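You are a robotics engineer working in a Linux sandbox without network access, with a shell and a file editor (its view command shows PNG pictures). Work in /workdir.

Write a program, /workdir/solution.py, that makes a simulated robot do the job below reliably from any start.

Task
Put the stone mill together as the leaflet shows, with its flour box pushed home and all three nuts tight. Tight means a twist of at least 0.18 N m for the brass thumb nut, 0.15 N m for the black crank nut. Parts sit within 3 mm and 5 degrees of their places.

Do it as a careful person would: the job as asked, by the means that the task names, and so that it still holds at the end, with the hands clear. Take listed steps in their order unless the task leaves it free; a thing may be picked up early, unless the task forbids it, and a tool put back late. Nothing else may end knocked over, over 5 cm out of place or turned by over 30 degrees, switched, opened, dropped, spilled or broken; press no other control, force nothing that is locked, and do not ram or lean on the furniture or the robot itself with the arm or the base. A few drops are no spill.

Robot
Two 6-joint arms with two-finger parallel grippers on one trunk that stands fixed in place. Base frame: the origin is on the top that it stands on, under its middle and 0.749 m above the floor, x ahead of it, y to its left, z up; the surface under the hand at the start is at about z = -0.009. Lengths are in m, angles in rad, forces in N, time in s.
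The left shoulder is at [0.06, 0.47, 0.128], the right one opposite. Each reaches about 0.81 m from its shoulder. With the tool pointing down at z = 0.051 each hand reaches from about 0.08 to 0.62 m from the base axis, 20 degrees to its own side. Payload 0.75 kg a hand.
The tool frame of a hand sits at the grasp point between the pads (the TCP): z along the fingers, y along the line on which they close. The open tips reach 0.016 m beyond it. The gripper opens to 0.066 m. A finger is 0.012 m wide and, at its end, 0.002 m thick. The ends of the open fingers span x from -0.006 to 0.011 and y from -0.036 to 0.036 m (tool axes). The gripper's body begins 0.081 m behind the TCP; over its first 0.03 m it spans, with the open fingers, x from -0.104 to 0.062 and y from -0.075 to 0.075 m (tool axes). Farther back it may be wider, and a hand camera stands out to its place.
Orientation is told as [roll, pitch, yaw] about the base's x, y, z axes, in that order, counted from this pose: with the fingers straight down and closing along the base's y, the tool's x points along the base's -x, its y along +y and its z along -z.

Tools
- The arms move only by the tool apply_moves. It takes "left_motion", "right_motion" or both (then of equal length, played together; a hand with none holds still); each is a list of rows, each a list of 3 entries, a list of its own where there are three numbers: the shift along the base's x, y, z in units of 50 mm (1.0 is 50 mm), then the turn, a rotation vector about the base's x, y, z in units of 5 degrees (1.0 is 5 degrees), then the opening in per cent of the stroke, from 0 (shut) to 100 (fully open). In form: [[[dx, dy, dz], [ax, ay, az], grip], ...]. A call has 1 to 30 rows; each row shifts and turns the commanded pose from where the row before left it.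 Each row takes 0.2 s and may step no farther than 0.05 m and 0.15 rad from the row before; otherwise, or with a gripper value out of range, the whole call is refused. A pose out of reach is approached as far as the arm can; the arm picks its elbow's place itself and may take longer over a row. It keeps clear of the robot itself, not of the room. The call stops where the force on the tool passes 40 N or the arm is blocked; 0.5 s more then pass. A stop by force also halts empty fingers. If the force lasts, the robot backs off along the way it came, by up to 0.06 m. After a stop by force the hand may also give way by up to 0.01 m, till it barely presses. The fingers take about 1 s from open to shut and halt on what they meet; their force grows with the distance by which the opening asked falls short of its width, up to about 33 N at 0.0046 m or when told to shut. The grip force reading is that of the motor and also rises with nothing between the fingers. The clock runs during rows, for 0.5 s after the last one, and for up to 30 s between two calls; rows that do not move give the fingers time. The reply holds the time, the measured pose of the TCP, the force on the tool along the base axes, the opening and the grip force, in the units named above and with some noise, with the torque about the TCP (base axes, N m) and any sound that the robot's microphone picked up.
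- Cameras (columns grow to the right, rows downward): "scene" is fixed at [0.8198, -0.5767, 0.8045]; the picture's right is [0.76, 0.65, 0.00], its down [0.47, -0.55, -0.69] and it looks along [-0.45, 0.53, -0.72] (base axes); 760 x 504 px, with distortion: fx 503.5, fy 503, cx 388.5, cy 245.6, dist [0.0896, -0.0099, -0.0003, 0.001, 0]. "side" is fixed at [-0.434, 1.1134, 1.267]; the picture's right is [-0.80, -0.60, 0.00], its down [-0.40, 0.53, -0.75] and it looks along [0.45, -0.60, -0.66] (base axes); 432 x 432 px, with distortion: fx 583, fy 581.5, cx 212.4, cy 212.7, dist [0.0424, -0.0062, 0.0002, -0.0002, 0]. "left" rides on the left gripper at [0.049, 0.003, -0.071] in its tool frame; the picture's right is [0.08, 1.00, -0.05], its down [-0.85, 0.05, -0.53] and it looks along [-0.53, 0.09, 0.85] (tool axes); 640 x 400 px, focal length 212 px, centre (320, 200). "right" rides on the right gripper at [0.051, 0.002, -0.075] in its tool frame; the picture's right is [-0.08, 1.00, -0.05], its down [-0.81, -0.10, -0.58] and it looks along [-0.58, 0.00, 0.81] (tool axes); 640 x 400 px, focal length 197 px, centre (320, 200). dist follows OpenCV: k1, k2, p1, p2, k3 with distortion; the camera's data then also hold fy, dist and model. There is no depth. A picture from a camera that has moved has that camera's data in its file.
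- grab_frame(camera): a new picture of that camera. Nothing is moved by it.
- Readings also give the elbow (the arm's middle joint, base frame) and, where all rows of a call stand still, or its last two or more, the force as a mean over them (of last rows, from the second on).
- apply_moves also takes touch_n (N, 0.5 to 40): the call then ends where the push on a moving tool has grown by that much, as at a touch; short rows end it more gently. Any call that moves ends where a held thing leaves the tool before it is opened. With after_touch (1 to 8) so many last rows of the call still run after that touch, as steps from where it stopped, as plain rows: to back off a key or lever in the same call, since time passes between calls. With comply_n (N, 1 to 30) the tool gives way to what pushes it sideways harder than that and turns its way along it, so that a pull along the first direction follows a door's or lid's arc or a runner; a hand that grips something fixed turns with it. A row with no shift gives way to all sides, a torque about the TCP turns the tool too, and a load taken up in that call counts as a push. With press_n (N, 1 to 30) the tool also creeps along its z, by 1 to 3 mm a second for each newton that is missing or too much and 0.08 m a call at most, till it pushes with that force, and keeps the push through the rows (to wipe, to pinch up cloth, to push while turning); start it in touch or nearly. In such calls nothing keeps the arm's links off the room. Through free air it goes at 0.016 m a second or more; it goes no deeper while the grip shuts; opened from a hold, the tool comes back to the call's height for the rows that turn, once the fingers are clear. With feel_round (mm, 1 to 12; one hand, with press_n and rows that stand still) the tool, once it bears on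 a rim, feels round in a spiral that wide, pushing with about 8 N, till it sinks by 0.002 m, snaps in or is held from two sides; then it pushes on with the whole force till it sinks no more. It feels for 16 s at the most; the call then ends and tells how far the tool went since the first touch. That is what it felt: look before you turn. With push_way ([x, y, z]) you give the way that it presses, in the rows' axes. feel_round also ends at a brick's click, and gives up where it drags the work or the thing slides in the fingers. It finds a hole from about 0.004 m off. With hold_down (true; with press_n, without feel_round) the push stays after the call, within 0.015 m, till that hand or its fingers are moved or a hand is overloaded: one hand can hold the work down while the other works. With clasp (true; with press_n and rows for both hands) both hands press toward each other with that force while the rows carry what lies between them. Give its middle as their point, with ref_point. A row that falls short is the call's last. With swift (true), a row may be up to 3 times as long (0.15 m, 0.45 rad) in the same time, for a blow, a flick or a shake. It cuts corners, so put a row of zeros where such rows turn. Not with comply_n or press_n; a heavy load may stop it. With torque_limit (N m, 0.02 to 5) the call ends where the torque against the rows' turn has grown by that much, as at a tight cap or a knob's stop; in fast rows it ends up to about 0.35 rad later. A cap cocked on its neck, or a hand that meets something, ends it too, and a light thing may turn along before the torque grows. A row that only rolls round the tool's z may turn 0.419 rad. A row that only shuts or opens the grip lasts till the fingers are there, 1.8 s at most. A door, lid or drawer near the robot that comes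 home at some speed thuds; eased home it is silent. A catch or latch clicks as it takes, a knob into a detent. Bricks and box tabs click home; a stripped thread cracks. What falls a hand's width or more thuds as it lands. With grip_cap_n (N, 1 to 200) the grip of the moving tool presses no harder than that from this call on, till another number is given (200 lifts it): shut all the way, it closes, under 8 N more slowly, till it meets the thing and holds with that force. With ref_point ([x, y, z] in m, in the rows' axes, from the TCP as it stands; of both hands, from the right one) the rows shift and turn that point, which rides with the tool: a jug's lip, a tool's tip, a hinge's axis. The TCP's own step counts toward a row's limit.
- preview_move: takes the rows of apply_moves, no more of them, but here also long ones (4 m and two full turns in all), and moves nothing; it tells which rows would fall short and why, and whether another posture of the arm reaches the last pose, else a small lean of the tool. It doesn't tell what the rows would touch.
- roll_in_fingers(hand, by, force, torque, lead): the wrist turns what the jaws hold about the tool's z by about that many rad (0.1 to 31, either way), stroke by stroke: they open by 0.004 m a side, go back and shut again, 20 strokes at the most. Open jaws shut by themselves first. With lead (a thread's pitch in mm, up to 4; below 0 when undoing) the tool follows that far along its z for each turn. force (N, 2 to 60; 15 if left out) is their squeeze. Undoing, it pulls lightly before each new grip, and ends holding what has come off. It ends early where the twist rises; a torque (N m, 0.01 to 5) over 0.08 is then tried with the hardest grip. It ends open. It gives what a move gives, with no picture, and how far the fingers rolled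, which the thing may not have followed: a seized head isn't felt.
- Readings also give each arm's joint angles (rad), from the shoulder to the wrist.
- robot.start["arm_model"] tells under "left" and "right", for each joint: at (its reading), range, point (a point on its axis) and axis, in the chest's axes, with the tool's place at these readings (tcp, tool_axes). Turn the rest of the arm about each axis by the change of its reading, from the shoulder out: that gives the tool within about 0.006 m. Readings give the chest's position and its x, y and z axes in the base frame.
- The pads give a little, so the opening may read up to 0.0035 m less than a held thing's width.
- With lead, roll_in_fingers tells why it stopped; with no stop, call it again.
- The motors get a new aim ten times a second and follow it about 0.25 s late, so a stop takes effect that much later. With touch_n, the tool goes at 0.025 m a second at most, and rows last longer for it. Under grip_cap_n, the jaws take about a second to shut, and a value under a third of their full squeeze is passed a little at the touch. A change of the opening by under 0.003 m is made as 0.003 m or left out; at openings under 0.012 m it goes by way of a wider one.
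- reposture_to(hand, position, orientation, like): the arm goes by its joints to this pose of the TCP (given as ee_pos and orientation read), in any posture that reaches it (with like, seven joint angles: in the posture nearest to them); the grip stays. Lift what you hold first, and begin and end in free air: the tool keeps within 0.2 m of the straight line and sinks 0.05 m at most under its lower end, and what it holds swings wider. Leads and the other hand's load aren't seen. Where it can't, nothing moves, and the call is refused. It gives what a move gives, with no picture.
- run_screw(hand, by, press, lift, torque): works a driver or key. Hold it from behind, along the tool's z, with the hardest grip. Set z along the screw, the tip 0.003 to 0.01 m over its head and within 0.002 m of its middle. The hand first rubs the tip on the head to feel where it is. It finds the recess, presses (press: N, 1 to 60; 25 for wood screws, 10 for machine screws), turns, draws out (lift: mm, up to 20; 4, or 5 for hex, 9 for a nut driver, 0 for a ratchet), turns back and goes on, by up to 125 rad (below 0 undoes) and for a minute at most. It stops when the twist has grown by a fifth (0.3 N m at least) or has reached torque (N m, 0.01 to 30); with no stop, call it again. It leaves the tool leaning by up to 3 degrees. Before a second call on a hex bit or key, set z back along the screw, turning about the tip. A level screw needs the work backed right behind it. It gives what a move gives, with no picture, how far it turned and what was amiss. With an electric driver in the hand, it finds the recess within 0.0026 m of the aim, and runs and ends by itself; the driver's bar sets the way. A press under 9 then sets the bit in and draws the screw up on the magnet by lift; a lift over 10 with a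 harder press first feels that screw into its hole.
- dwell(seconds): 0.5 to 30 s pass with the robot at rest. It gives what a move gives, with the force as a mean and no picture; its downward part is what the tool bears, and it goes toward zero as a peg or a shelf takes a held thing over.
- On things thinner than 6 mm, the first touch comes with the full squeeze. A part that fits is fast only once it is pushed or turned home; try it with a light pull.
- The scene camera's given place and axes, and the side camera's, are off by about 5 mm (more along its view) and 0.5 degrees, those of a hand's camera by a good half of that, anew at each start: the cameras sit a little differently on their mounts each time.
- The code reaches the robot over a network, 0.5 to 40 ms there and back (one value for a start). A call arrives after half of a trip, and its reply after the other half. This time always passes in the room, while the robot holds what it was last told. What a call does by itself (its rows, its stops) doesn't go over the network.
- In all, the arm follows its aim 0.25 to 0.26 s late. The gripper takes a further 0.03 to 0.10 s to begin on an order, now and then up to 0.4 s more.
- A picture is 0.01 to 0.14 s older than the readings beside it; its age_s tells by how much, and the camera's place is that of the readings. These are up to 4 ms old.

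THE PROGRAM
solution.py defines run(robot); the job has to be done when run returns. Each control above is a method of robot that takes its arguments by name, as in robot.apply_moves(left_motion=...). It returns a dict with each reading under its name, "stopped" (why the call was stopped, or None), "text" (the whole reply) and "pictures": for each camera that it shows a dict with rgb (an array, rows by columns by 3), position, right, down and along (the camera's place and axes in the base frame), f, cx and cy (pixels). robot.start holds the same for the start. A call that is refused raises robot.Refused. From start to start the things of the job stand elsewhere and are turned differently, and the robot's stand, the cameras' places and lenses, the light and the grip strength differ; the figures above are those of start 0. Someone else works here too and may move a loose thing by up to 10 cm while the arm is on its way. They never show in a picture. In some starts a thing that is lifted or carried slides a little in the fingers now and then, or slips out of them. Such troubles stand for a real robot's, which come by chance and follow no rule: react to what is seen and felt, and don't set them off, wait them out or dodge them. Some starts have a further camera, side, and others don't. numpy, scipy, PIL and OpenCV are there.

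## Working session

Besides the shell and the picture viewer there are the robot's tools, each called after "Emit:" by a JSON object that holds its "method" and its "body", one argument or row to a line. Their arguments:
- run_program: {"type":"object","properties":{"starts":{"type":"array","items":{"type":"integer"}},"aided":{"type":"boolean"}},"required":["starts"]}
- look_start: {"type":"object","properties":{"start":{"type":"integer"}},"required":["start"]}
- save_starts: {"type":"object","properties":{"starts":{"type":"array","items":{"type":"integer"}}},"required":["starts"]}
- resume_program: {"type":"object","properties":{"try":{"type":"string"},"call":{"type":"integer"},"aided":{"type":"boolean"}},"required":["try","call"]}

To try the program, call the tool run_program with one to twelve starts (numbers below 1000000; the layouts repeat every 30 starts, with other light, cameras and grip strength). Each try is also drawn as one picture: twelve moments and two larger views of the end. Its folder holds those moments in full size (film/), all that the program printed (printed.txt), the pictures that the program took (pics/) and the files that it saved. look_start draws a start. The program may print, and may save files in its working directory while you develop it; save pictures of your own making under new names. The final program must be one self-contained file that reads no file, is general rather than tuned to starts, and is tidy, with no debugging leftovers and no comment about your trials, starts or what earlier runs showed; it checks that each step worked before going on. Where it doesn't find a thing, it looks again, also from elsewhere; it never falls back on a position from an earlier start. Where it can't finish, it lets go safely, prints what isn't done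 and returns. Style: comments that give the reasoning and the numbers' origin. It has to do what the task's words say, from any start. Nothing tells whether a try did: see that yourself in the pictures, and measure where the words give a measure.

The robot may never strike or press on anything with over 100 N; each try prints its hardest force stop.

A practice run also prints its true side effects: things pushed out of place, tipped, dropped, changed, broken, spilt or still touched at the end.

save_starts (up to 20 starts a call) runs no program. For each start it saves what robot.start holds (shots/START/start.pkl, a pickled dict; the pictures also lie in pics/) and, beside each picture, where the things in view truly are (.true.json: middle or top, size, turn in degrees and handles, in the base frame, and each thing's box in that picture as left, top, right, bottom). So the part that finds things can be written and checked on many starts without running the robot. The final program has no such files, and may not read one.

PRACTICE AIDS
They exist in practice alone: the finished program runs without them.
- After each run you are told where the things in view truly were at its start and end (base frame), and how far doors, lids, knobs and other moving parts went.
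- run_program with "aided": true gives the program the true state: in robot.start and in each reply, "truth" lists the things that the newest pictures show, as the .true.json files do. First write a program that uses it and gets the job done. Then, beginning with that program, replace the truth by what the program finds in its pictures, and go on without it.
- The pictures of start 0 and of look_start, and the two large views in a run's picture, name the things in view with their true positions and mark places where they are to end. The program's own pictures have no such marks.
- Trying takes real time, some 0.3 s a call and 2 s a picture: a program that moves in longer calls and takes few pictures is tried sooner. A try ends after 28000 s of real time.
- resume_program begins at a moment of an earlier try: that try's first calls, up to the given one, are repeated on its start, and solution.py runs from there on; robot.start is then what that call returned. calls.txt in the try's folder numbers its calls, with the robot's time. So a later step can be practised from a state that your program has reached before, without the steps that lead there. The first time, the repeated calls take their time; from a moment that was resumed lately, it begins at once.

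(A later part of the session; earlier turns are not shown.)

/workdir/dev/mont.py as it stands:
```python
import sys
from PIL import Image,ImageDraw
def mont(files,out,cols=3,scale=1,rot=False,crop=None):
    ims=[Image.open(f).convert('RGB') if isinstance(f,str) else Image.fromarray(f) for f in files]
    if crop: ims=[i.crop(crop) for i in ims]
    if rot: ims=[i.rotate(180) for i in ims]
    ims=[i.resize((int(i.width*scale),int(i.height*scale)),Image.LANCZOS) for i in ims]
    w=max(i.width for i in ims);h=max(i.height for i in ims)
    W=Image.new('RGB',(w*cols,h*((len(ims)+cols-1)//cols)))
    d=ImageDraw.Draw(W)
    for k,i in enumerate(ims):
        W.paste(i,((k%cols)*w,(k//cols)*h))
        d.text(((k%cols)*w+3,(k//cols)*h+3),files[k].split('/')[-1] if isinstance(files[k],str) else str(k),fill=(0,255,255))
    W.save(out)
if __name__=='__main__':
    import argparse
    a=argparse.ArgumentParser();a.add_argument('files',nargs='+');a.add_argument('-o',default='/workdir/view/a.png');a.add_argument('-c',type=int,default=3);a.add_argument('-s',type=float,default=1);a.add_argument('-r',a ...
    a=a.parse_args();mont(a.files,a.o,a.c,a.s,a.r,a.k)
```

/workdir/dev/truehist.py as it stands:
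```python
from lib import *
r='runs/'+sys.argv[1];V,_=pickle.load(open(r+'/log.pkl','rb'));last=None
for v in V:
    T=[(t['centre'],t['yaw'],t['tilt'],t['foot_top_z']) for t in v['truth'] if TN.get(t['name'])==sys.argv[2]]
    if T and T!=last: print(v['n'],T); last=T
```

Emit:
{"method": "run_program", "body": {
  "starts": [335,338,339,340,343,346,333,353,355,357,337,334],
  "aided": true
}}

```text
start 335: the program ran to its end; ended at 2958 s after 1652 calls; force stops 7, the hardest at 49 N; side effects: none; picture: runs/036_start335/film.png
truly, at the start (base frame, m): flour box middle [0.265, 0.442, 0.013], turned -63.0 degrees; brass bush middle [0.168, -0.003, 0.006], turned -178.0 degrees; grey bed stone middle [0.445, 0.328, 0.002], turned -96.0 degrees; steel spindle middle [0.602, -0.035, 0.069], turned 68.0 degrees; beige runner stone middle [0.541, -0.36, 0.003], turned 142.0 degrees; stone casing middle [0.34, -0.099, 0.015], turned 102.0 degrees; wooden hopper middle [0.213, 0.122, 0.015], turned 16.0 degrees; black pillar middle [0.325, 0.281, 0.015], turned 84.0 degrees; black pillar middle [0.296, 0.356, 0.015], turned 23.0 degrees; green bridge middle [0.16, -0.196, -0.001], turned 110.0 degrees; orange crank middle [0.623, -0.16, 0.019], turned 151.0 degrees; brass thumb nut middle [0.347, -0.242, 0.001], turned 93.0 degrees; brass thumb nut middle [0.259, -0.353, 0.001], turned -145.0 degrees; black crank nut middle [0.18, 0.286, 0.003], turned 143.0 degrees; spindle block middle [0.602, -0.035, 0.007], turned -56.0 degrees; leaflet middle [0.632, 0.384, 0.132], turned -83.0 degrees
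truly, at the end (base frame, m): flour box middle [0.362, 0.074, 0.022], turned -83.0 degrees; brass bush middle [0.381, 0.077, 0.058], turned 21.0 degrees; grey bed stone middle [0.381, 0.077, 0.065], turned 96.0 degrees; steel spindle middle [0.381, 0.076, 0.12], turned 89.0 degrees; beige runner stone middle [0.381, 0.077, 0.082], turned 180.0 degrees; stone casing middle [0.381, 0.078, 0.079], turned 97.0 degrees; wooden hopper middle [0.382, 0.077, 0.114], turned 55.0 degrees; black pillar middle [0.375, 0.13, 0.121], turned 2.0 degrees; black pillar middle [0.387, 0.024, 0.121], turned -69.0 degrees; green bridge middle [0.382, 0.077, 0.147], turned -83.0 degrees; orange crank middle [0.387, 0.038, 0.198], turned -83.0 degrees; brass thumb nut middle [0.375, 0.13, 0.159], turned -152.0 degrees; brass thumb nut middle [0.387, 0.023, 0.159], turned 91.0 degrees; black crank nut middle [0.383, 0.076, 0.193], turned 82.0 degrees; leaflet middle [0.632, 0.384, 0.132], turned -83.0 degrees
At the box: the hopper isn't where it was.
At the bush: the bush slipped out of the fingers.
At the spindle: the spindle lies otherwise than planned.
At the runner: the runner lies otherwise than planned.
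At the bridge: the bridge slipped out of the fingers.
At the bridge: the bridge doesn't go on.
At the bridge: the bridge isn't where it was.
The mill is put together.

start 338: the program ran to its end; ended at 2333 s after 1241 calls; force stops 0; side effects: none; picture: runs/036_start338/film.png
truly, at the start (base frame, m): flour box middle [0.289, 0.447, 0.012], turned 171.0 degrees; brass bush middle [0.147, -0.126, 0.005], turned 125.0 degrees; grey bed stone middle [0.025, 0.172, 0.001], turned 113.0 degrees; steel spindle middle [0.521, -0.083, 0.067], turned -140.0 degrees; beige runner stone middle [0.301, -0.169, 0.002], turned 4.0 degrees; stone casing middle [0.268, 0.14, 0.014], turned 80.0 degrees; wooden hopper middle [0.494, -0.247, 0.014], turned -12.0 degrees; black pillar middle [0.412, 0.269, 0.014], turned 144.0 degrees; black pillar middle [0.267, 0.316, 0.014], turned -80.0 degrees; green bridge middle [0.134, -0.25, -0.002], turned -116.0 degrees; orange crank middle [0.44, -0.404, 0.018], turned -105.0 degrees; brass thumb nut middle [0.386, 0.332, 0.0], turned 43.0 degrees; brass thumb nut middle [0.207, -0.432, 0.0], turned 26.0 degrees; black crank nut middle [0.255, 0.018, 0.002], turned -53.0 degrees; spindle block middle [0.521, -0.083, 0.006], turned -101.0 degrees; leaflet middle [0.595, 0.28, 0.119], turned -76.0 degrees
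truly, at the end (base frame, m): flour box middle [0.337, 0.002, 0.021], turned -85.0 degrees; brass bush middle [0.356, 0.004, 0.056], turned 116.0 degrees; grey bed stone middle [0.356, 0.004, 0.063], turned -85.0 degrees; steel spindle middle [0.356, 0.004, 0.117], turned -91.0 degrees; beige runner stone middle [0.356, 0.004, 0.08], turned 4.0 degrees; stone casing middle [0.356, 0.005, 0.076], turned 95.0 degrees; wooden hopper middle [0.356, 0.005, 0.111], turned -9.0 degrees; black pillar middle [0.352, 0.057, 0.118], turned 85.0 degrees; black pillar middle [0.36, -0.049, 0.118], turned -70.0 degrees; green bridge middle [0.356, 0.004, 0.144], turned 95.0 degrees; orange crank middle [0.36, -0.034, 0.193], turned -84.0 degrees; brass thumb nut middle [0.351, 0.057, 0.155], turned -153.0 degrees; brass thumb nut middle [0.36, -0.049, 0.155], turned 22.0 degrees; black crank nut middle [0.356, 0.003, 0.189], turned 41.0 degrees; leaflet middle [0.595, 0.28, 0.119], turned -76.0 degrees
At the box: the crank nut isn't where it was.
At the bed: the bed lies otherwise than planned.
At the spindle: the spindle lies otherwise than planned.
The mill is put together.

start 339: the program ran to its end; ended at 2325 s after 1187 calls; force stops 9, the hardest at 40 N; side effects: none; picture: runs/036_start339/film.png
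truly, at the start (base frame, m): flour box middle [0.537, -0.044, 0.018], turned -131.0 degrees; brass bush middle [0.269, -0.05, 0.011], turned 40.0 degrees; grey bed stone middle [0.243, 0.338, 0.007], turned 28.0 degrees; steel spindle middle [0.414, -0.052, 0.073], turned -78.0 degrees; beige runner stone middle [0.205, 0.006, 0.008], turned 102.0 degrees; stone casing middle [0.51, 0.169, 0.02], turned -33.0 degrees; wooden hopper middle [0.186, 0.156, 0.02], turned 12.0 degrees; black pillar middle [0.301, 0.287, 0.02], turned 70.0 degrees; black pillar middle [0.087, 0.264, 0.02], turned 178.0 degrees; green bridge middle [0.206, -0.117, 0.004], turned 105.0 degrees; orange crank middle [0.453, -0.318, 0.024], turned 117.0 degrees; brass thumb nut middle [0.203, -0.229, 0.006], turned -21.0 degrees; brass thumb nut middle [0.108, -0.023, 0.006], turned 10.0 degrees; black crank nut middle [0.262, 0.466, 0.008], turned 48.0 degrees; spindle block middle [0.414, -0.052, 0.012], turned -74.0 degrees
truly, at the end (base frame, m): flour box middle [0.343, 0.133, 0.026], turned -89.0 degrees; brass bush middle [0.362, 0.135, 0.061], turned -32.0 degrees; steel spindle middle [0.362, 0.134, 0.123], turned -96.0 degrees; beige runner stone middle [0.362, 0.134, 0.085], turned 0.0 degrees; stone casing middle [0.362, 0.134, 0.082], turned -89.0 degrees; wooden hopper middle [0.361, 0.134, 0.116], turned 61.0 degrees; black pillar middle [0.361, 0.186, 0.123], turned -18.0 degrees; black pillar middle [0.363, 0.081, 0.123], turned 134.0 degrees; green bridge middle [0.362, 0.134, 0.149], turned 91.0 degrees; orange crank middle [0.363, 0.096, 0.198], turned -88.0 degrees; brass thumb nut middle [0.361, 0.187, 0.16], turned 146.0 degrees; brass thumb nut middle [0.363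, 0.082, 0.16], turned -159.0 degrees; black crank nut middle [0.362, 0.133, 0.194], turned -64.0 degrees; leaflet middle [0.517, 0.493, 0.128], turned -73.0 degrees
At the bed: the bed lies otherwise than planned.
At the runner: the runner lies otherwise than planned.
At the hopper: the hopper isn't where it was.
The mill is put together.

start 340: the program ran to its end; ended at 2521 s after 1399 calls; force stops 4, the hardest at 40 N; side effects: none; picture: runs/036_start340/film.png
truly, at the start (base frame, m): flour box middle [0.193, 0.32, 0.011], turned 87.0 degrees; brass bush middle [0.238, -0.206, 0.003], turned 64.0 degrees; grey bed stone middle [0.315, 0.012, 0.0], turned 40.0 degrees; steel spindle middle [0.489, -0.081, 0.065], turned 40.0 degrees; beige runner stone middle [0.273, -0.249, 0.001], turned -98.0 degrees; stone casing middle [0.536, -0.352, 0.013], turned 1.0 degrees; wooden hopper middle [0.462, 0.251, 0.012], turned 5.0 degrees; black pillar middle [0.188, 0.181, 0.013], turned -166.0 degrees; black pillar middle [0.189, 0.462, 0.013], turned 156.0 degrees; green bridge middle [0.319, -0.14, -0.003], turned -169.0 degrees; orange crank middle [0.586, -0.189, 0.016], turned -20.0 degrees; brass thumb nut middle [0.249, 0.204, -0.001], turned 44.0 degrees; brass thumb nut middle [0.155, 0.133, -0.001], turned 4.0 degrees; black crank nut middle [0.165, -0.318, 0.001], turned -117.0 degrees; spindle block middle [0.489, -0.081, 0.004], turned -81.0 degrees; leaflet middle [0.626, 0.291, 0.123], turned -85.0 degrees
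truly, at the end (base frame, m): flour box middle [0.386, 0.057, 0.019], turned -85.0 degrees; brass bush middle [0.404, 0.059, 0.053], turned 75.0 degrees; grey bed stone middle [0.404, 0.059, 0.061], turned -85.0 degrees; steel spindle middle [0.404, 0.059, 0.114], turned 87.0 degrees; beige runner stone middle [0.404, 0.06, 0.077], turned 3.0 degrees; stone casing middle [0.404, 0.059, 0.074], turned 94.0 degrees; wooden hopper middle [0.404, 0.059, 0.108], turned 13.0 degrees; black pillar middle [0.409, 0.008, 0.114], turned 117.0 degrees; black pillar middle [0.4, 0.111, 0.115], turned -104.0 degrees; green bridge middle [0.405, 0.059, 0.139], turned -85.0 degrees; orange crank middle [0.407, 0.022, 0.188], turned -85.0 degrees; brass thumb nut middle [0.409, 0.007, 0.151], turned -71.0 degrees; brass thumb nut middle [0.4, 0.111, 0.151], turned 12.0 degrees; black crank nut middle [0.404, 0.059, 0.184], turned -161.0 degrees
At the box: the bed lies otherwise than planned.
At the spindle: the spindle lies otherwise than planned.
At the runner: the runner lies otherwise than planned.
The mill is put together.

start 343: the program ran to its end; ended at 2812 s after 1437 calls; force stops 5, the hardest at 40 N; side effects: none; picture: runs/036_start343/film.png
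truly, at the start (base frame, m): flour box middle [0.222, 0.085, 0.019], turned -33.0 degrees; brass bush middle [0.309, 0.26, 0.011], turned 147.0 degrees; grey bed stone middle [0.647, -0.102, 0.007], turned 123.0 degrees; steel spindle middle [0.509, -0.052, 0.076], turned 81.0 degrees; beige runner stone middle [0.434, 0.248, 0.009], turned -37.0 degrees; stone casing middle [0.492, 0.102, 0.021], turned 89.0 degrees; wooden hopper middle [0.326, -0.117, 0.021], turned -94.0 degrees; black pillar middle [0.246, 0.487, 0.021], turned 82.0 degrees; black pillar middle [0.223, 0.288, 0.021], turned -97.0 degrees; green bridge middle [0.219, -0.196, 0.005], turned -106.0 degrees; orange crank middle [0.468, -0.305, 0.025], turned 180.0 degrees; brass thumb nut middle [0.421, -0.018, 0.007], turned -26.0 degrees; brass thumb nut middle [0.101, 0.049, 0.007], turned 108.0 degrees; black crank nut middle [0.51, -0.233, 0.009], turned -120.0 degrees; spindle block middle [0.509, -0.052, 0.012], turned -82.0 degrees
truly, at the end (base frame, m): flour box middle [0.363, 0.11, 0.028], turned -88.0 degrees; grey bed stone middle [0.383, 0.112, 0.072], turned 92.0 degrees; steel spindle middle [0.382, 0.111, 0.127], turned 85.0 degrees; beige runner stone middle [0.382, 0.111, 0.089], turned 179.0 degrees; stone casing middle [0.382, 0.111, 0.085], turned 92.0 degrees; wooden hopper middle [0.382, 0.112, 0.121], turned -93.0 degrees; black pillar middle [0.381, 0.166, 0.128], turned 19.0 degrees; black pillar middle [0.384, 0.057, 0.128], turned -135.0 degrees; green bridge middle [0.382, 0.111, 0.154], turned -88.0 degrees; orange crank middle [0.385, 0.072, 0.206], turned -87.0 degrees; brass thumb nut middle [0.381, 0.166, 0.167], turned 119.0 degrees; brass thumb nut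 middle [0.384, 0.057, 0.167], turned -21.0 degrees; black crank nut middle [0.382, 0.11, 0.201], turned -114.0 degrees; leaflet middle [0.584, 0.508, 0.126], turned -80.0 degrees
At the bed: the bed lies otherwise than planned.
At the spindle: the spindle lies otherwise than planned.
At the runner: the runner lies otherwise than planned.
At the pillar: the hopper has left its seat.
At the thumb nut: the thumb nut isn't where it was.
At the thumb nut: the thumb nut slipped out of the fingers.
The mill is put together.

start 346: the program ran to its end; ended at 2536 s after 1368 calls; force stops 5, the hardest at 40 N; side effects: none; picture: runs/036_start346/film.png
truly, at the start (base frame, m): flour box middle [0.464, 0.295, 0.011], turned 77.0 degrees; brass bush middle [0.273, 0.2, 0.004], turned 78.0 degrees; grey bed stone middle [0.501, -0.163, 0.0], turned -17.0 degrees; steel spindle middle [0.62, -0.037, 0.067], turned -166.0 degrees; beige runner stone middle [0.291, 0.021, 0.001], turned 156.0 degrees; stone casing middle [0.256, 0.495, 0.013], turned 20.0 degrees; wooden hopper middle [0.142, -0.27, 0.013], turned -64.0 degrees; black pillar middle [0.515, 0.467, 0.013], turned 72.0 degrees; black pillar middle [0.56, 0.12, 0.013], turned -72.0 degrees; green bridge middle [0.269, 0.078, -0.003], turned -175.0 degrees; orange crank middle [0.381, -0.26, 0.017], turned -50.0 degrees; brass thumb nut middle [0.571, -0.187, -0.001], turned 97.0 degrees; brass thumb nut middle [0.154, 0.016, -0.001], turned 92.0 degrees; black crank nut middle [0.33, 0.134, 0.001], turned 169.0 degrees; spindle block middle [0.62, -0.037, 0.005], turned -106.0 degrees
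truly, at the end (base frame, m): flour box middle [0.393, 0.074, 0.02], turned -91.0 degrees; brass bush middle [0.412, 0.075, 0.055], turned -40.0 degrees; grey bed stone middle [0.412, 0.075, 0.063], turned -92.0 degrees; steel spindle middle [0.412, 0.074, 0.117], turned -99.0 degrees; beige runner stone middle [0.412, 0.075, 0.079], turned 176.0 degrees; stone casing middle [0.412, 0.075, 0.076], turned 89.0 degrees; wooden hopper middle [0.412, 0.075, 0.111], turned 6.0 degrees; black pillar middle [0.411, 0.021, 0.118], turned 24.0 degrees; black pillar middle [0.414, 0.128, 0.118], turned -87.0 degrees; green bridge middle [0.413, 0.074, 0.144], turned 89.0 degrees; orange crank middle [0.412, 0.036, 0.194], turned -92.0 degrees; brass thumb nut middle [0.414, 0.128, 0.156], turned 177.0 degrees; brass thumb nut middle [0.411, 0.021, 0.156], turned 131.0 degrees; black crank nut middle [0.413, 0.073, 0.19], turned 6.0 degrees
At the box: the runner lies otherwise than planned.
At the bed: the bed lies otherwise than planned.
At the spindle: the spindle lies otherwise than planned.
The mill is put together.

start 333: the program ran to its end; ended at 2449 s after 1267 calls; force stops 0; side effects: none; picture: runs/036_start333/film.png
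truly, at the start (base frame, m): flour box middle [0.401, 0.184, 0.013], turned 66.0 degrees; brass bush middle [0.488, 0.026, 0.006], turned 71.0 degrees; grey bed stone middle [0.226, -0.416, 0.002], turned -54.0 degrees; steel spindle middle [0.462, -0.164, 0.069], turned 110.0 degrees; beige runner stone middle [0.22, -0.05, 0.003], turned 1.0 degrees; stone casing middle [0.466, -0.269, 0.015], turned -106.0 degrees; wooden hopper middle [0.256, 0.156, 0.015], turned -136.0 degrees; black pillar middle [0.509, 0.15, 0.015], turned 30.0 degrees; black pillar middle [0.261, 0.037, 0.015], turned -173.0 degrees; green bridge middle [0.619, -0.071, -0.001], turned -76.0 degrees; orange crank middle [0.323, -0.193, 0.019], turned 97.0 degrees; brass thumb nut middle [0.21, -0.146, 0.002], turned -96.0 degrees; brass thumb nut middle [0.324, 0.318, 0.002], turned -72.0 degrees; black crank nut middle [0.261, -0.253, 0.003], turned 0.0 degrees; spindle block middle [0.462, -0.164, 0.007], turned -74.0 degrees; leaflet middle [0.641, 0.246, 0.129], turned -86.0 degrees
truly, at the end (base frame, m): flour box middle [0.37, -0.039, 0.022], turned -86.0 degrees; brass bush middle [0.388, -0.038, 0.057], turned 154.0 degrees; grey bed stone middle [0.389, -0.038, 0.065], turned -86.0 degrees; steel spindle middle [0.389, -0.038, 0.119], turned 89.0 degrees; beige runner stone middle [0.388, -0.038, 0.081], turned -178.0 degrees; stone casing middle [0.388, -0.038, 0.078], turned -86.0 degrees; wooden hopper middle [0.389, -0.039, 0.112], turned -101.0 degrees; black pillar middle [0.384, 0.014, 0.12], turned -52.0 degrees; black pillar middle [0.393, -0.091, 0.12], turned -105.0 degrees; green bridge middle [0.389, -0.038, 0.145], turned -86.0 degrees; orange crank middle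 [0.394, -0.075, 0.195], turned -84.0 degrees; brass thumb nut middle [0.392, -0.091, 0.157], turned -173.0 degrees; brass thumb nut middle [0.384, 0.015, 0.157], turned -134.0 degrees; black crank nut middle [0.39, -0.039, 0.191], turned 41.0 degrees
At the bed: the bed lies otherwise than planned.
At the bridge: the bridge had to be dragged into reach.
The mill is put together.

start 353: the program ran to its end; ended at 2366 s after 1265 calls; force stops 1, the hardest at 40 N; side effects: none; picture: runs/036_start353/film.png
truly, at the start (base frame, m): flour box middle [0.298, 0.474, 0.013], turned -147.0 degrees; brass bush middle [0.485, -0.07, 0.005], turned -165.0 degrees; grey bed stone middle [0.304, -0.132, 0.002], turned 144.0 degrees; steel spindle middle [0.388, -0.096, 0.069], turned -28.0 degrees; beige runner stone middle [0.25, 0.306, 0.003], turned 151.0 degrees; stone casing middle [0.143, -0.043, 0.015], turned 73.0 degrees; wooden hopper middle [0.004, -0.201, 0.015], turned -51.0 degrees; black pillar middle [0.175, 0.05, 0.015], turned -20.0 degrees; black pillar middle [0.154, 0.129, 0.015], turned -45.0 degrees; green bridge middle [0.451, 0.086, -0.001], turned 50.0 degrees; orange crank middle [0.496, -0.328, 0.019], turned 84.0 degrees; brass thumb nut middle [0.157, -0.301, 0.001], turned 98.0 degrees; brass thumb nut middle [0.567, -0.165, 0.001], turned 40.0 degrees; black crank nut middle [0.254, -0.04, 0.003], turned 136.0 degrees; spindle block middle [0.388, -0.096, 0.006], turned -60.0 degrees; leaflet middle [0.56, 0.402, 0.122], turned -78.0 degrees
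truly, at the end (base frame, m): flour box middle [0.307, 0.05, 0.022], turned -88.0 degrees; brass bush middle [0.327, 0.052, 0.058], turned 67.0 degrees; grey bed stone middle [0.327, 0.052, 0.065], turned 93.0 degrees; steel spindle middle [0.326, 0.051, 0.12], turned -2.0 degrees; beige runner stone middle [0.327, 0.051, 0.082], turned 4.0 degrees; stone casing middle [0.327, 0.052, 0.079], turned 92.0 degrees; wooden hopper middle [0.327, 0.052, 0.114], turned -144.0 degrees; black pillar middle [0.329, -0.003, 0.121], turned 87.0 degrees; black pillar middle [0.324, 0.105, 0.121], turned -59.0 degrees; green bridge middle [0.326, 0.051, 0.147], turned 92.0 degrees; orange crank middle [0.328, 0.012, 0.198], turned -86.0 degrees; brass thumb nut middle [0.328, -0.002, 0.159], turned -24.0 degrees; brass thumb nut middle [0.324, 0.105, 0.159], turned -91.0 degrees; black crank nut middle [0.325, 0.05, 0.194], turned 48.0 degrees; leaflet middle [0.56, 0.402, 0.122], turned -78.0 degrees
At the bed: the bed lies otherwise than planned.
At the spindle: the spindle lies otherwise than planned.
At the runner: the runner lies otherwise than planned.
The mill is put together.

start 355: the program ran to its end; ended at 2376 s after 1269 calls; force stops 0; side effects: none; picture: runs/036_start355/film.png
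truly, at the start (base frame, m): flour box middle [0.331, 0.46, 0.018], turned -22.0 degrees; brass bush middle [0.19, 0.085, 0.011], turned 179.0 degrees; grey bed stone middle [0.495, 0.092, 0.007], turned 169.0 degrees; steel spindle middle [0.382, -0.15, 0.073], turned -106.0 degrees; beige runner stone middle [0.412, 0.285, 0.008], turned -26.0 degrees; stone casing middle [0.062, 0.278, 0.02], turned 98.0 degrees; wooden hopper middle [0.145, -0.209, 0.02], turned -124.0 degrees; black pillar middle [0.226, 0.087, 0.02], turned -99.0 degrees; black pillar middle [0.202, 0.262, 0.02], turned -45.0 degrees; green bridge middle [0.557, -0.088, 0.004], turned 52.0 degrees; orange crank middle [0.428, -0.201, 0.024], turned -164.0 degrees; brass thumb nut middle [0.296, -0.218, 0.007], turned -162.0 degrees; brass thumb nut middle [0.323, -0.313, 0.007], turned 114.0 degrees; black crank nut middle [0.227, 0.203, 0.008], turned -60.0 degrees; spindle block middle [0.383, -0.15, 0.012], turned -75.0 degrees
truly, at the end (base frame, m): flour box middle [0.311, 0.095, 0.027], turned -89.0 degrees; brass bush middle [0.33, 0.096, 0.062], turned -49.0 degrees; grey bed stone middle [0.33, 0.096, 0.069], turned 92.0 degrees; steel spindle middle [0.33, 0.095, 0.123], turned -96.0 degrees; beige runner stone middle [0.33, 0.096, 0.086], turned 0.0 degrees; stone casing middle [0.33, 0.095, 0.083], turned -89.0 degrees; wooden hopper middle [0.331, 0.095, 0.117], turned -105.0 degrees; black pillar middle [0.332, 0.042, 0.124], turned 100.0 degrees; black pillar middle [0.329, 0.148, 0.124], turned -104.0 degrees; green bridge middle [0.331, 0.095, 0.149], turned 91.0 degrees; orange crank middle [0.332, 0.057, 0.199], turned -88.0 degrees; brass thumb nut middle [0.329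, 0.148, 0.161], turned -128.0 degrees; brass thumb nut middle [0.332, 0.043, 0.161], turned -24.0 degrees; black crank nut middle [0.33, 0.094, 0.195], turned -149.0 degrees; leaflet middle [0.617, 0.368, 0.125], turned -88.0 degrees
At the bed: the bed lies otherwise than planned.
At the spindle: the spindle lies otherwise than planned.
At the runner: the runner lies otherwise than planned.
At the thumb nut: the thumb nut slipped out of the fingers.
The mill is put together.

start 357: the program ran to its end; ended at 2644 s after 1414 calls; force stops 6, the hardest at 40 N; side effects: none; picture: runs/036_start357/film.png
truly, at the start (base frame, m): flour box middle [0.372, 0.379, 0.017], turned -123.0 degrees; brass bush middle [0.146, -0.069, 0.009], turned -47.0 degrees; grey bed stone middle [0.188, 0.224, 0.005], turned 67.0 degrees; steel spindle middle [0.347, -0.151, 0.076], turned 63.0 degrees; beige runner stone middle [0.179, 0.353, 0.006], turned 22.0 degrees; stone casing middle [0.505, 0.138, 0.019], turned -111.0 degrees; wooden hopper middle [0.219, 0.037, 0.018], turned -26.0 degrees; black pillar middle [0.414, 0.194, 0.019], turned 138.0 degrees; black pillar middle [0.325, 0.232, 0.019], turned -79.0 degrees; green bridge middle [0.491, -0.104, 0.001], turned 167.0 degrees; orange crank middle [0.412, -0.254, 0.023], turned 7.0 degrees; brass thumb nut middle [0.103, -0.257, 0.004], turned 159.0 degrees; brass thumb nut middle [0.609, -0.198, 0.004], turned 64.0 degrees; black crank nut middle [0.505, 0.009, 0.006], turned -70.0 degrees; spindle block middle [0.347, -0.151, 0.01], turned -93.0 degrees
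truly, at the end (base frame, m): flour box middle [0.373, 0.053, 0.026], turned -91.0 degrees; brass bush middle [0.393, 0.054, 0.064], turned -65.0 degrees; grey bed stone middle [0.393, 0.053, 0.072], turned 89.0 degrees; steel spindle middle [0.393, 0.053, 0.13], turned 81.0 degrees; beige runner stone middle [0.393, 0.053, 0.09], turned -4.0 degrees; stone casing middle [0.393, 0.053, 0.086], turned -91.0 degrees; wooden hopper middle [0.393, 0.052, 0.123], turned 60.0 degrees; black pillar middle [0.394, 0.11, 0.131], turned 123.0 degrees; black pillar middle [0.392, -0.004, 0.131], turned -87.0 degrees; green bridge middle [0.393, 0.053, 0.159], turned -92.0 degrees; orange crank middle [0.392, 0.012, 0.212], turned -91.0 degrees; brass thumb nut middle [0.391, -0.004, 0.171], turned 144.0 degrees; brass thumb nut middle [0.394, 0.11, 0.171], turned -8.0 degrees; black crank nut middle [0.393, 0.052, 0.208], turned 104.0 degrees
At the bed: the bed lies otherwise than planned.
At the spindle: the spindle lies otherwise than planned.
At the runner: the runner lies otherwise than planned.
At the thumb nut: the hopper has left its seat.
The mill is put together.

start 337: the program ran to its end; ended at 2689 s after 1416 calls; force stops 3, the hardest at 53 N; side effects: none; picture: runs/036_start337/film.png
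truly, at the start (base frame, m): flour box middle [0.091, 0.305, 0.01], turned -128.0 degrees; brass bush middle [0.436, 0.041, 0.003], turned 97.0 degrees; grey bed stone middle [0.282, -0.135, -0.001], turned -58.0 degrees; steel spindle middle [0.392, -0.107, 0.065], turned 69.0 degrees; beige runner stone middle [0.277, 0.307, 0.0], turned 6.0 degrees; stone casing middle [0.136, 0.024, 0.012], turned -106.0 degrees; wooden hopper middle [0.159, -0.272, 0.012], turned 96.0 degrees; black pillar middle [0.365, 0.315, 0.012], turned -121.0 degrees; black pillar middle [0.276, 0.447, 0.012], turned -33.0 degrees; green bridge middle [0.54, 0.025, -0.004], turned -25.0 degrees; orange crank middle [0.537, -0.103, 0.016], turned -57.0 degrees; brass thumb nut middle [0.616, -0.168, -0.002], turned -132.0 degrees; brass thumb nut middle [0.397, -0.387, -0.002], turned 117.0 degrees; black crank nut middle [0.455, -0.256, 0.0], turned -140.0 degrees; spindle block middle [0.392, -0.107, 0.004], turned -74.0 degrees; leaflet middle [0.596, 0.305, 0.13], turned -88.0 degrees
truly, at the end (base frame, m): flour box middle [0.316, 0.023, 0.018], turned -87.0 degrees; grey bed stone middle [0.334, 0.025, 0.061], turned -87.0 degrees; steel spindle middle [0.334, 0.025, 0.115], turned 86.0 degrees; beige runner stone middle [0.334, 0.026, 0.077], turned -3.0 degrees; stone casing middle [0.334, 0.026, 0.074], turned 94.0 degrees; wooden hopper middle [0.334, 0.025, 0.108], turned 112.0 degrees; black pillar middle [0.331, 0.078, 0.115], turned -151.0 degrees; black pillar middle [0.337, -0.027, 0.115], turned -46.0 degrees; green bridge middle [0.334, 0.026, 0.141], turned -87.0 degrees; orange crank middle [0.338, -0.012, 0.19], turned -85.0 degrees; brass thumb nut middle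 [0.331, 0.078, 0.152], turned 140.0 degrees; brass thumb nut middle [0.337, -0.027, 0.152], turned 33.0 degrees; black crank nut middle [0.335, 0.025, 0.186], turned 67.0 degrees; leaflet middle [0.596, 0.305, 0.13], turned -88.0 degrees
At the bed: the bed lies otherwise than planned.
At the spindle: the spindle lies otherwise than planned.
At the runner: the runner has turned too far in the fingers.
At the runner: the runner has turned too far in the fingers.
At the bridge: the hopper has left its seat.
At the bridge: the bridge had to be dragged into reach.
At the bridge: the bridge had to be dragged into reach.
The mill is put together.

start 334: the program ran to its end; ended at 2275 s after 1160 calls; force stops 0; side effects: none; picture: runs/036_start334/film.png
truly, at the start (base frame, m): flour box middle [0.261, 0.496, 0.02], turned -37.0 degrees; brass bush middle [0.182, -0.009, 0.012], turned -111.0 degrees; grey bed stone middle [0.394, -0.17, 0.008], turned 84.0 degrees; steel spindle middle [0.456, -0.048, 0.081], turned -7.0 degrees; beige runner stone middle [0.091, 0.222, 0.009], turned -149.0 degrees; stone casing middle [0.355, 0.299, 0.022], turned -171.0 degrees; wooden hopper middle [0.306, -0.057, 0.022], turned 11.0 degrees; black pillar middle [0.249, 0.258, 0.022], turned 59.0 degrees; black pillar middle [0.391, 0.45, 0.022], turned 123.0 degrees; green bridge middle [0.462, 0.065, 0.004], turned 134.0 degrees; orange crank middle [0.087, -0.295, 0.026], turned 74.0 degrees; brass thumb nut middle [0.046, -0.088, 0.007], turned 87.0 degrees; brass thumb nut middle [0.413, -0.234, 0.007], turned 17.0 degrees; black crank nut middle [0.132, 0.293, 0.009], turned 81.0 degrees; spindle block middle [0.456, -0.048, 0.013], turned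 -42.0 degrees
truly, at the end (base frame, m): flour box middle [0.305, 0.118, 0.029], turned -88.0 degrees; brass bush middle [0.327, 0.119, 0.068], turned 160.0 degrees; grey bed stone middle [0.326, 0.119, 0.077], turned -88.0 degrees; steel spindle middle [0.327, 0.119, 0.137], turned -5.0 degrees; beige runner stone middle [0.327, 0.119, 0.095], turned 0.0 degrees; stone casing middle [0.326, 0.119, 0.092], turned 92.0 degrees; wooden hopper middle [0.326, 0.118, 0.13], turned 13.0 degrees; black pillar middle [0.329, 0.061, 0.138], turned 62.0 degrees; black pillar middle [0.324, 0.177, 0.138], turned 79.0 degrees; green bridge middle [0.327, 0.119, 0.166], turned 92.0 degrees; orange crank middle [0.328, 0.077, 0.221], turned -87.0 degrees; brass thumb nut middle [0.329, 0.061, 0.179], turned 69.0 degrees; brass thumb nut middle [0.324, 0.178, 0.179], turned 102.0 degrees; black crank nut middle [0.326, 0.118, 0.217], turned 104.0 degrees; leaflet middle [0.606, 0.435, 0.136], turned -88.0 degrees
At the spindle: the spindle lies otherwise than planned.
At the runner: the runner lies otherwise than planned.
The mill is put together.
```

```bash
cd /workdir; F='settle\|anchor\|    to \|  spot\|  hold\|STATE'; for n in 343 357 337; do echo == $n; grep -v "$F" runs/036_start$n/out.log | grep -B5 -A6 "hopper has left" | cut -c1-170; done
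```

```text
== 343
[561 1136s] REACH pillar left cost 3.1 tilt -20 w 19 [222.   286.    -1.67] -> [383.62  54.82 105.04]
[589 1180s]  EASE pillar True 9 [ -0.8 -56.  105.2  -0.2   0.6 -74.7] [([0.5, -53.8, 147.4], -130, 2)]
[600 1198s]  SEEN pillar 2 0.83 [ -0.1 -55.8 109.6   0.5  -0.  -75.4] [([0.5, -53.8, 111.5], -137, 0)]
[600 1198s] ===== pillar
[600 1198s] REACH pillar left cost 2.5 tilt 10 w 19 [244.   486.    -1.67] -> [380.43 163.92 105.04]
[616 1224s] PRINT At the pillar: the hopper has left its seat.
[616 1224s] ===== hopper
[633 1265s]  SEEN hopper 2 0.76 [ -2.1   7.6 107.6  13.   -0.   14.4] [([-0.9, 4.8, 97.1], -96, 13)]
[633 1265s] REACH hopper left cost 3.3 tilt -31 w 4 [379.78 116.74 103.2 ] -> [382.02 109.37  97.73]
[654 1304s]  EASE hopper True 5 [ -0.3  -0.5 103.2   0.2  -0.5  15.1] [([-0.0, 0.6, 104.3], -93, 1)]
[657 1308s]  SEEN hopper 1 0.82 [ -0.6  -0.8 103.1  -0.2   0.1  17.1] [([-0.0, 0.6, 104.3], -94, 0)]
[657 1308s] ===== pillar
== 357
[644 1222s] REACH bridge left cost 3.8 tilt 30 w 29 [ 120.   -105.     -4.49] -> [392.13  51.67 152.26]
[699 1318s]  EASE bridge True 33 [  0.2   1.5 157.7   0.3   1.  179.3] [([-0.2, 1.3, 157.2], -89, 0)]
[710 1339s]  SEEN bridge 2 0.64 [  -0.4    0.2  155.4    0.4    1.4 -179.9] [([-0.2, 1.3, 154.2], -90, 2)]
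[710 1339s] ===== thumb nut
[710 1339s] REACH thumb nut right cost 2.9 tilt 30 w 27 [ 101.   -257.     -4.49] -> [390.46  -5.49 162.47]
[731 1376s] PRINT At the thumb nut: the hopper has left its seat.
[731 1376s] ===== hopper
[749 1409s]  SEEN hopper 2 0.76 [  1.1  -3.8 106.5  -4.4   5.2  60.4] [([0.8, 0.3, 101.3], 60, 7)]
[749 1409s] REACH hopper left cost 3.8 tilt -21 w 5 [393.11  47.74 104.25] -> [392.13  51.67  99.67]
[769 1442s]  EASE hopper True 3 [ -0.1  -0.8 103.4   0.1  -0.   60.2] [([0.8, 0.3, 103.3], 62, 0)]
[772 1446s]  SEEN hopper 1 0.79 [  0.   -0.9 102.8   0.4   0.1  60.4] [([0.8, 0.3, 104.3], 62, 0)]
[772 1446s] ===== thumb nut
== 337
[605 1173s] REACH pillar left cost 2.8 tilt -10 w 19 [358.   319.    -8.88] -> [330.09  80.75  93.86]
[633 1217s]  EASE pillar True 9 [ -0.9  55.2 109.6  -0.1   0.5 -30.1] [([0.7, 51.9, 110.7], -154, 0), ([-1.4, -60.1, 110.7], -52, 0)]
[636 1220s]  SEEN pillar 1 0.66 [  0.4  55.9 109.7   0.3  -0.2 -30.2] [([0.7, 51.9, 110.7], -154, 0), ([-1.3, -59.1, 110.7], -49, 0)]
[636 1220s] ===== bridge
[646 1236s]  SPINDLE [ 0.7  0.6 56.9  0.8 -0.8  2.5] [([-1.5, -4.5, 57.4], 89, 2)]
[646 1236s] PRINT At the bridge: the hopper has left its seat.
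[646 1236s] ===== hopper
[655 1257s]  SEEN hopper 2 0.66 [ -5.9  -1.5 107.5   7.5   7.3  61.1] [([-2.5, -4.5, 99.0], 112, 11)]
[655 1257s] REACH hopper left cost 3.1 tilt -21 w 4 [328.62  26.57  92.03] -> [334.07  28.35  86.82]
[673 1288s]  EASE hopper True 2 [  0.1  -0.3 102.5   0.2   0.2  60.4] [([-0.3, -3.6, 103.3], 108, 0)]
[676 1291s]  SEEN hopper 1 0.77 [  0.4  -0.3 102.4   0.1   0.   60.6] [([-0.3, -3.6, 103.3], 108, 0)]
[676 1291s] ===== bridge
```

```bash
cd /workdir && F='settle\|anchor\|    to \|  spot\|  hold\|STATE'; grep -v "$F" runs/036_start335/out.log | sed -n '/===== bridge/,/===== thumb/p' | cut -c1-170; echo; grep -v "settle\|anchor\|STATE" runs/036_start337/out.log | sed -n '/===== runner/,/EASE runner/p' | grep -v "    to " | cut -c1-150 | head -60
```

```text
[771 1454s] ===== bridge
[778 1468s]  SPINDLE [-0.2  0.2 57.5  2.7 -0.2 87.9] [([8.1, -2.4, 58.8], 89, 3)]
[778 1468s] REACH bridge left cost 4.7 tilt -30 w 27 [ 156.   -194.     -7.23] -> [377.06  78.41 139.64]
[796 1492s]    STOP apply_moves stopped in row 1 (left hand): the held thing left the tool; the commanded pose is now the measured one
[797 1494s] PRINT At the bridge: the bridge slipped out of the fingers.
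[797 1494s] ===== bridge
[822 1542s] TRACKED bridge [ 154.02 -194.44    0.  ] bridge [ 157.   -193.     -2.44] [([0.162, -0.194, -0.001], 101.0, 0, [-0.006, 0.004])]
[831 1560s]  SPINDLE [-0.4  0.1 57.2  3.1 -0.2 90.9] [([8.1, -2.4, 58.8], 89, 3)]
[831 1560s] REACH bridge left cost 4.8 tilt -30 w 27 [ 157.   -193.     -7.23] -> [377.06  78.41 139.64]
[903 1662s]  EASE bridge False 46 [  7.1  -1.8 198.9   0.6  -0.2  -0. ] [([11.1, -3.8, 198.8], 89, 3)]
[904 1664s] PRINT At the bridge: the bridge doesn't go on.
[904 1664s] ===== bridge
[909 1674s]    STOP apply_moves stopped in row 2 (left hand): the force on the tool passed its limit at 40 N (the readings are from after the stop); the commanded pose is
[920 1692s]  SPINDLE [-0.5  0.2 57.6  1.5 -0.6 94.4] [([5.0, -2.1, 58.8], 91, 1)]
[920 1692s] REACH bridge left cost 3.3 tilt 10 w 27 [260.   350.    -7.23] -> [377.06  78.41 139.64]
[936 1714s]    STOP apply_moves stopped in row 1 (left hand): the force on the tool passed its limit at 49 N (the readings are from after the stop); the commanded pose is
[937 1715s] PRINT At the bridge: the bridge isn't where it was.
[937 1715s] ===== bridge
[954 1736s] TRACKED bridge [262.4  350.51  -0.  ] bridge [259.   350.    -2.44] [([0.266, 0.348, -0.001], 75.0, 0, [-0.006, 0.004])]
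[960 1754s]  SPINDLE [-0.5  0.2 57.7  1.3 -0.5 89.8] [([5.0, -2.1, 58.8], 91, 1)]
[960 1754s] REACH bridge left cost 3.2 tilt 10 w 27 [259.   350.    -7.23] -> [377.06  78.41 139.64]
[1001 1825s]  EASE bridge True 20 [ -0.4  -0.2 153.9   0.5   0.2  -0.2] [([3.8, -3.0, 156.0], -90, 2)]
[1004 1828s]  SEEN bridge 1 0.73 [ -0.4   0.1 154.   -0.5   0.6  -0.1] [([3.9, -1.9, 156.0], -90, 0)]
[1004 1828s] ===== thumb nut

[368 741s] ===== runner
[381 767s]  SPINDLE [ 0.3  0.6 55.7 -0.1  0.1  0. ] [([0.8, -2.6, 57.4], 89, 0)]
[381 767s] REACH runner left cost 4.2 tilt -30 w 54 [271.   309.    -8.88] -> [334.32  29.    67.59]
[385 777s]   spot runner sup 0.72 n 346 [   0.5    0.8   -0.6   -0.1    0.  -172.7] z -0.6 
[387 780s]   spot runner sup 0.70 n 343 [ 0.1 -0.2 -0.3  0.   0.   0.3] z -0.9 
[393 787s]   hold sup 0.67 n 302 [ 0.4 -0.  -0.3  0.2  0.2 -0. ] w 53.4
[396 793s]   hold sup 0.81 n 236 [ -2.4   0.1 -11.5   0.1  19.5  -0.1] w 53.4
[396 793s] PRINT At the runner: the runner has turned too far in the fingers.
[396 793s] ===== runner
[399 802s]   hold sup 0.46 n 119 [-4.8 -0.2 -3.   0.2 -2.  -0.3] w 53.4
[402 806s]    STOP apply_moves stopped in row 1 (left hand): the force on the tool passed its limit at 53 N (the readings are from after the stop); th
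[412 823s]  SPINDLE [ 0.3  0.6 56.4 -0.   0.1  0.7] [([0.8, -2.6, 57.4], 89, 0)]
[412 823s] REACH runner left cost 3.8 tilt 40 w 54 [257.18 314.01   0.25] -> [334.34  28.96  67.59]
[417 836s]   spot runner sup 0.65 n 232 [-0.  -1.2 -8.   1.3 -3.5 -1.1] z 1.2 
[419 838s]   spot runner sup 0.61 n 306 [ 0.9  0.4 -0.5 -0.2 -1.7 -0.7] z 0.7 
[425 845s]   hold sup 0.71 n 327 [ 2.   0.   2.2  0.7 13.6 -0.6] w 53.4
[425 845s] PRINT At the runner: the runner has turned too far in the fingers.
[425 845s] ===== runner
[429 857s]   hold sup 0.70 n 327 [ 0.   0.1 -0.  -0.1  0.2 -0.2] w 53.4
[441 878s]  SPINDLE [ 0.4  0.6 56.5 -0.  -0.   0.4] [([0.8, -2.6, 57.4], 89, 0)]
[441 878s] REACH runner left cost 4.2 tilt -30 w 54 [225.   280.    -8.88] -> [334.38  28.96  67.59]
[445 891s]   spot runner sup 0.67 n 347 [  -1.2   -0.2   -0.8   -0.1    0.1 -179.8] z -0.8 
[447 893s]   spot runner sup 0.67 n 345 [ 0.1 -0.2  0.2  0.   0.   0.2] z -0.7 
[453 900s]   hold sup 0.67 n 297 [ 0.4 -0.1 -0.1  0.1  0.2 -0.3] w 53.4
[456 906s]   hold sup 0.63 n 296 [ 0.1  0.1 -0.2 -0.1  0.   0.2] w 53.4
[458 908s]   hold sup 0.58 n 294 [ 0.1 -0.   0.4 -0.1  0.5 -0.1] w 53.4
[474 943s]   hold sup 0.68 n 156 [-0.1 -0.1  0.3  0.   0.  -0.1] w 53.4
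[476 944s]   hold sup 0.69 n 160 [-0.   0.   0.1 -0.1  0.  -0.1] w 53.4
[478 948s]   hold sup 0.67 n 180 [ 0.1 -0.   0.1 -0.   0.2  0. ] w 53.4
[478 948s]  EASE runner True 19 [ 0.8  0.4 90.  -0.2 -0.3  0.3] [([0.8, -2.6, 90.5], -1, 2)]
```

```bash
cd /workdir && for n in 343 357 337; do echo == $n; python dev/truehist.py 036_start$n hopper | awk '$1>480' | cut -c1-120 | head -14; done; grep -v "settle\|STATE" runs/036_start343/out.log | awk -F'[][ ]' '$2>=574 && $2<=600' | cut -c1-150; cat dev/pics.py
```

```text
== 343
547 [([0.326, -0.117, 0.064], -92.0, 1, [0.043, 0.086])]
550 [([0.382, 0.112, 0.251], -74.0, 0, [0.229, 0.272])]
552 [([0.385, 0.113, 0.141], -73.0, 1, [0.119, 0.162])]
558 [([0.383, 0.11, 0.121], -74.0, 0, [0.1, 0.142])]
561 [([0.383, 0.11, 0.121], -73.0, 0, [0.1, 0.142])]
589 [([0.381, 0.114, 0.125], -94.0, 13, [0.093, 0.157])]
647 [([0.38, 0.114, 0.127], -91.0, 13, [0.097, 0.157])]
649 [([0.381, 0.111, 0.128], -91.0, 1, [0.107, 0.15])]
654 [([0.382, 0.11, 0.121], -91.0, 1, [0.1, 0.143])]
657 [([0.382, 0.11, 0.121], -92.0, 0, [0.1, 0.142])]
1211 [([0.382, 0.112, 0.121], -93.0, 0, [0.1, 0.142])]
== 357
529 [([0.121, 0.142, 0.064], -26.0, 3, [0.04, 0.089])]
532 [([0.394, 0.055, 0.255], 33.0, 0, [0.233, 0.277])]
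534 [([0.395, 0.052, 0.142], 33.0, 0, [0.12, 0.164])]
539 [([0.394, 0.052, 0.123], 33.0, 0, [0.101, 0.145])]
542 [([0.392, 0.054, 0.123], 44.0, 0, [0.102, 0.145])]
577 [([0.392, 0.054, 0.123], 44.0, 0, [0.101, 0.145])]
580 [([0.392, 0.054, 0.123], 44.0, 0, [0.102, 0.145])]
608 [([0.392, 0.054, 0.123], 44.0, 0, [0.101, 0.145])]
611 [([0.392, 0.054, 0.123], 44.0, 0, [0.102, 0.145])]
680 [([0.393, 0.052, 0.128], 58.0, 12, [0.094, 0.162])]
682 [([0.393, 0.051, 0.128], 59.0, 11, [0.095, 0.161])]
695 [([0.393, 0.051, 0.129], 58.0, 4, [0.102, 0.155])]
697 [([0.393, 0.052, 0.128], 58.0, 7, [0.099, 0.157])]
764 [([0.392, 0.053, 0.128], 60.0, 6, [0.099, 0.156])]
== 337
547 [([0.157, -0.272, 0.057], 95.0, 1, [0.036, 0.078])]
551 [([0.335, 0.024, 0.233], 157.0, 0, [0.213, 0.253])]
553 [([0.334, 0.024, 0.122], 157.0, 0, [0.101, 0.142])]
558 [([0.335, 0.026, 0.108], 157.0, 0, [0.088, 0.129])]
561 [([0.335, 0.026, 0.108], 157.0, 0, [0.088, 0.128])]
636 [([0.332, 0.024, 0.112], 116.0, 11, [0.084, 0.14])]
669 [([0.331, 0.025, 0.113], 114.0, 11, [0.086, 0.141])]
671 [([0.334, 0.026, 0.111], 113.0, 1, [0.09, 0.132])]
673 [([0.334, 0.025, 0.108], 112.0, 0, [0.088, 0.129])]
676 [([0.334, 0.025, 0.108], 112.0, 0, [0.088, 0.128])]
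[574 1152s]   hold sup 0.77 n 113 [-0.4  0.2  0.3 -0.2 -0.1  0.1] w 18.4
[577 1158s]   anchor [-0.4  0.2  0.6  0.  -0.1  0.6]
[577 1158s]   hold sup 0.80 n 112 [ 0.  -0.   0.3  0.1  0.3 -0. ] w 18.4
[579 1160s]   anchor [-0.2  0.2  0.1 -0.  -0.   0.1]
[579 1160s]   hold sup 0.79 n 112 [ 0.1 -0.   0.1  0.   0.2  0. ] w 18.4
[581 1164s]     to [  0. 173.] err [-1.7  1.3 -1.5  0.3  0.5  0.1] F [-12.  12.  -5.] 
[582 1167s]     to [  0.  167.5] err [ 0.4 -0.1 -1.9  0.2 -0.1  0. ] F [ 6. -8.  7.] 
[583 1169s]     to [  0.  153.5] err [ 0.5 -0.   1.8 -0.2 -0.1  0.1] F [ 14. -15.   9.] 
[584 1171s]     to [  0.  143.4] err [-0.6 -0.   0.5  0.  -0.2 -0.1] F [ 3. -5.  7.] 
[585 1173s]     to [  0.  131.9] err [-0.  -0.2 -2.8  0.2  0.3  0. ] F [ 3. -3.  6.] 
[586 1174s]     to [  0. 117.] err [-0.7  0.1 -0.6  0.1  0.1  0. ] F [ 11. -12.   5.] 
[587 1177s]     to [  0.  112.4] err [-0.1 -0.   1.1 -0.1 -0.2 -0.2] F [ 3. -5.  6.] 
[588 1180s]     to [ -0.  109.5] err [-0.8 -0.  -4.1  0.5  0.3  0.3] F [-0. -0.  4.] 
[589 1180s]   anchor None
[589 1180s]   hold sup 0.00 n 0 [0. 0. 0. 0. 0. 0.] w 16.3
[589 1180s]  EASE pillar True 9 [ -0.8 -56.  105.2  -0.2   0.6 -74.7] [([0.5, -53.8, 147.4], -130, 2)]
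[600 1198s]   anchor None
[600 1198s]   anchor [-0.7  0.3 -1.2  0.1 -0.5 -0.7]
[600 1198s]  SEEN pillar 2 0.83 [ -0.1 -55.8 109.6   0.5  -0.  -75.4] [([0.5, -53.8, 111.5], -137, 0)]
[600 1198s] ===== pillar
[600 1198s] REACH pillar left cost 2.5 tilt 10 w 19 [244.   486.    -1.67] -> [380.43 163.92 105.04]
# usage: pics.py run n[:x0,y0,x1,y1] ... ; montage of the raw pictures of these calls
import sys,glob,json,numpy as np,cv2
sys.path.insert(0,'/workdir/dev')
from mont import mont
from PIL import Image
def path(run,n):
    calls=[int(l.split()[0]) for l in open(f'{run}/calls.txt') if 'grab' in l]
    fs=sorted([x for x in glob.glob(f'{run}/pics/*.png') if '/000_' not in x],key=lambda x:int(x.split('/')[-1].split('_')[0]))
    return fs[calls.index(n)-len(calls)]
if __name__=='__main__':
    ims=[];run=None;W=760;cols=2
    for a in sys.argv[1:]:
        if 'start' in a: run='/workdir/runs/'+a.split('/')[-1];continue
        if a[0]=='w': W=int(a[1:]);continue
        if a[0]=='c': cols=int(a[1:]);continue
        n,*c=a.split(':');im=np.array(Image.open(path(run,int(n))).convert('RGB'))
        if im.shape[1]==640: im=im[::-1,::-1]
        if c: x0,y0,x1,y1=map(int,c[0].split(','));im=im[y0:y1,x0:x1]
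        k=W/im.shape[1];im=cv2.resize(im,None,fx=k,fy=k,interpolation=cv2.INTER_CUBIC)
        im=(255*(im/255)**0.7).astype(np.uint8);cv2.putText(im,run[-3:]+':'+n,(20,14),0,.45,(0,255,255));ims.append(im)
    mont(ims,'/workdir/view/a.png',cols)
```

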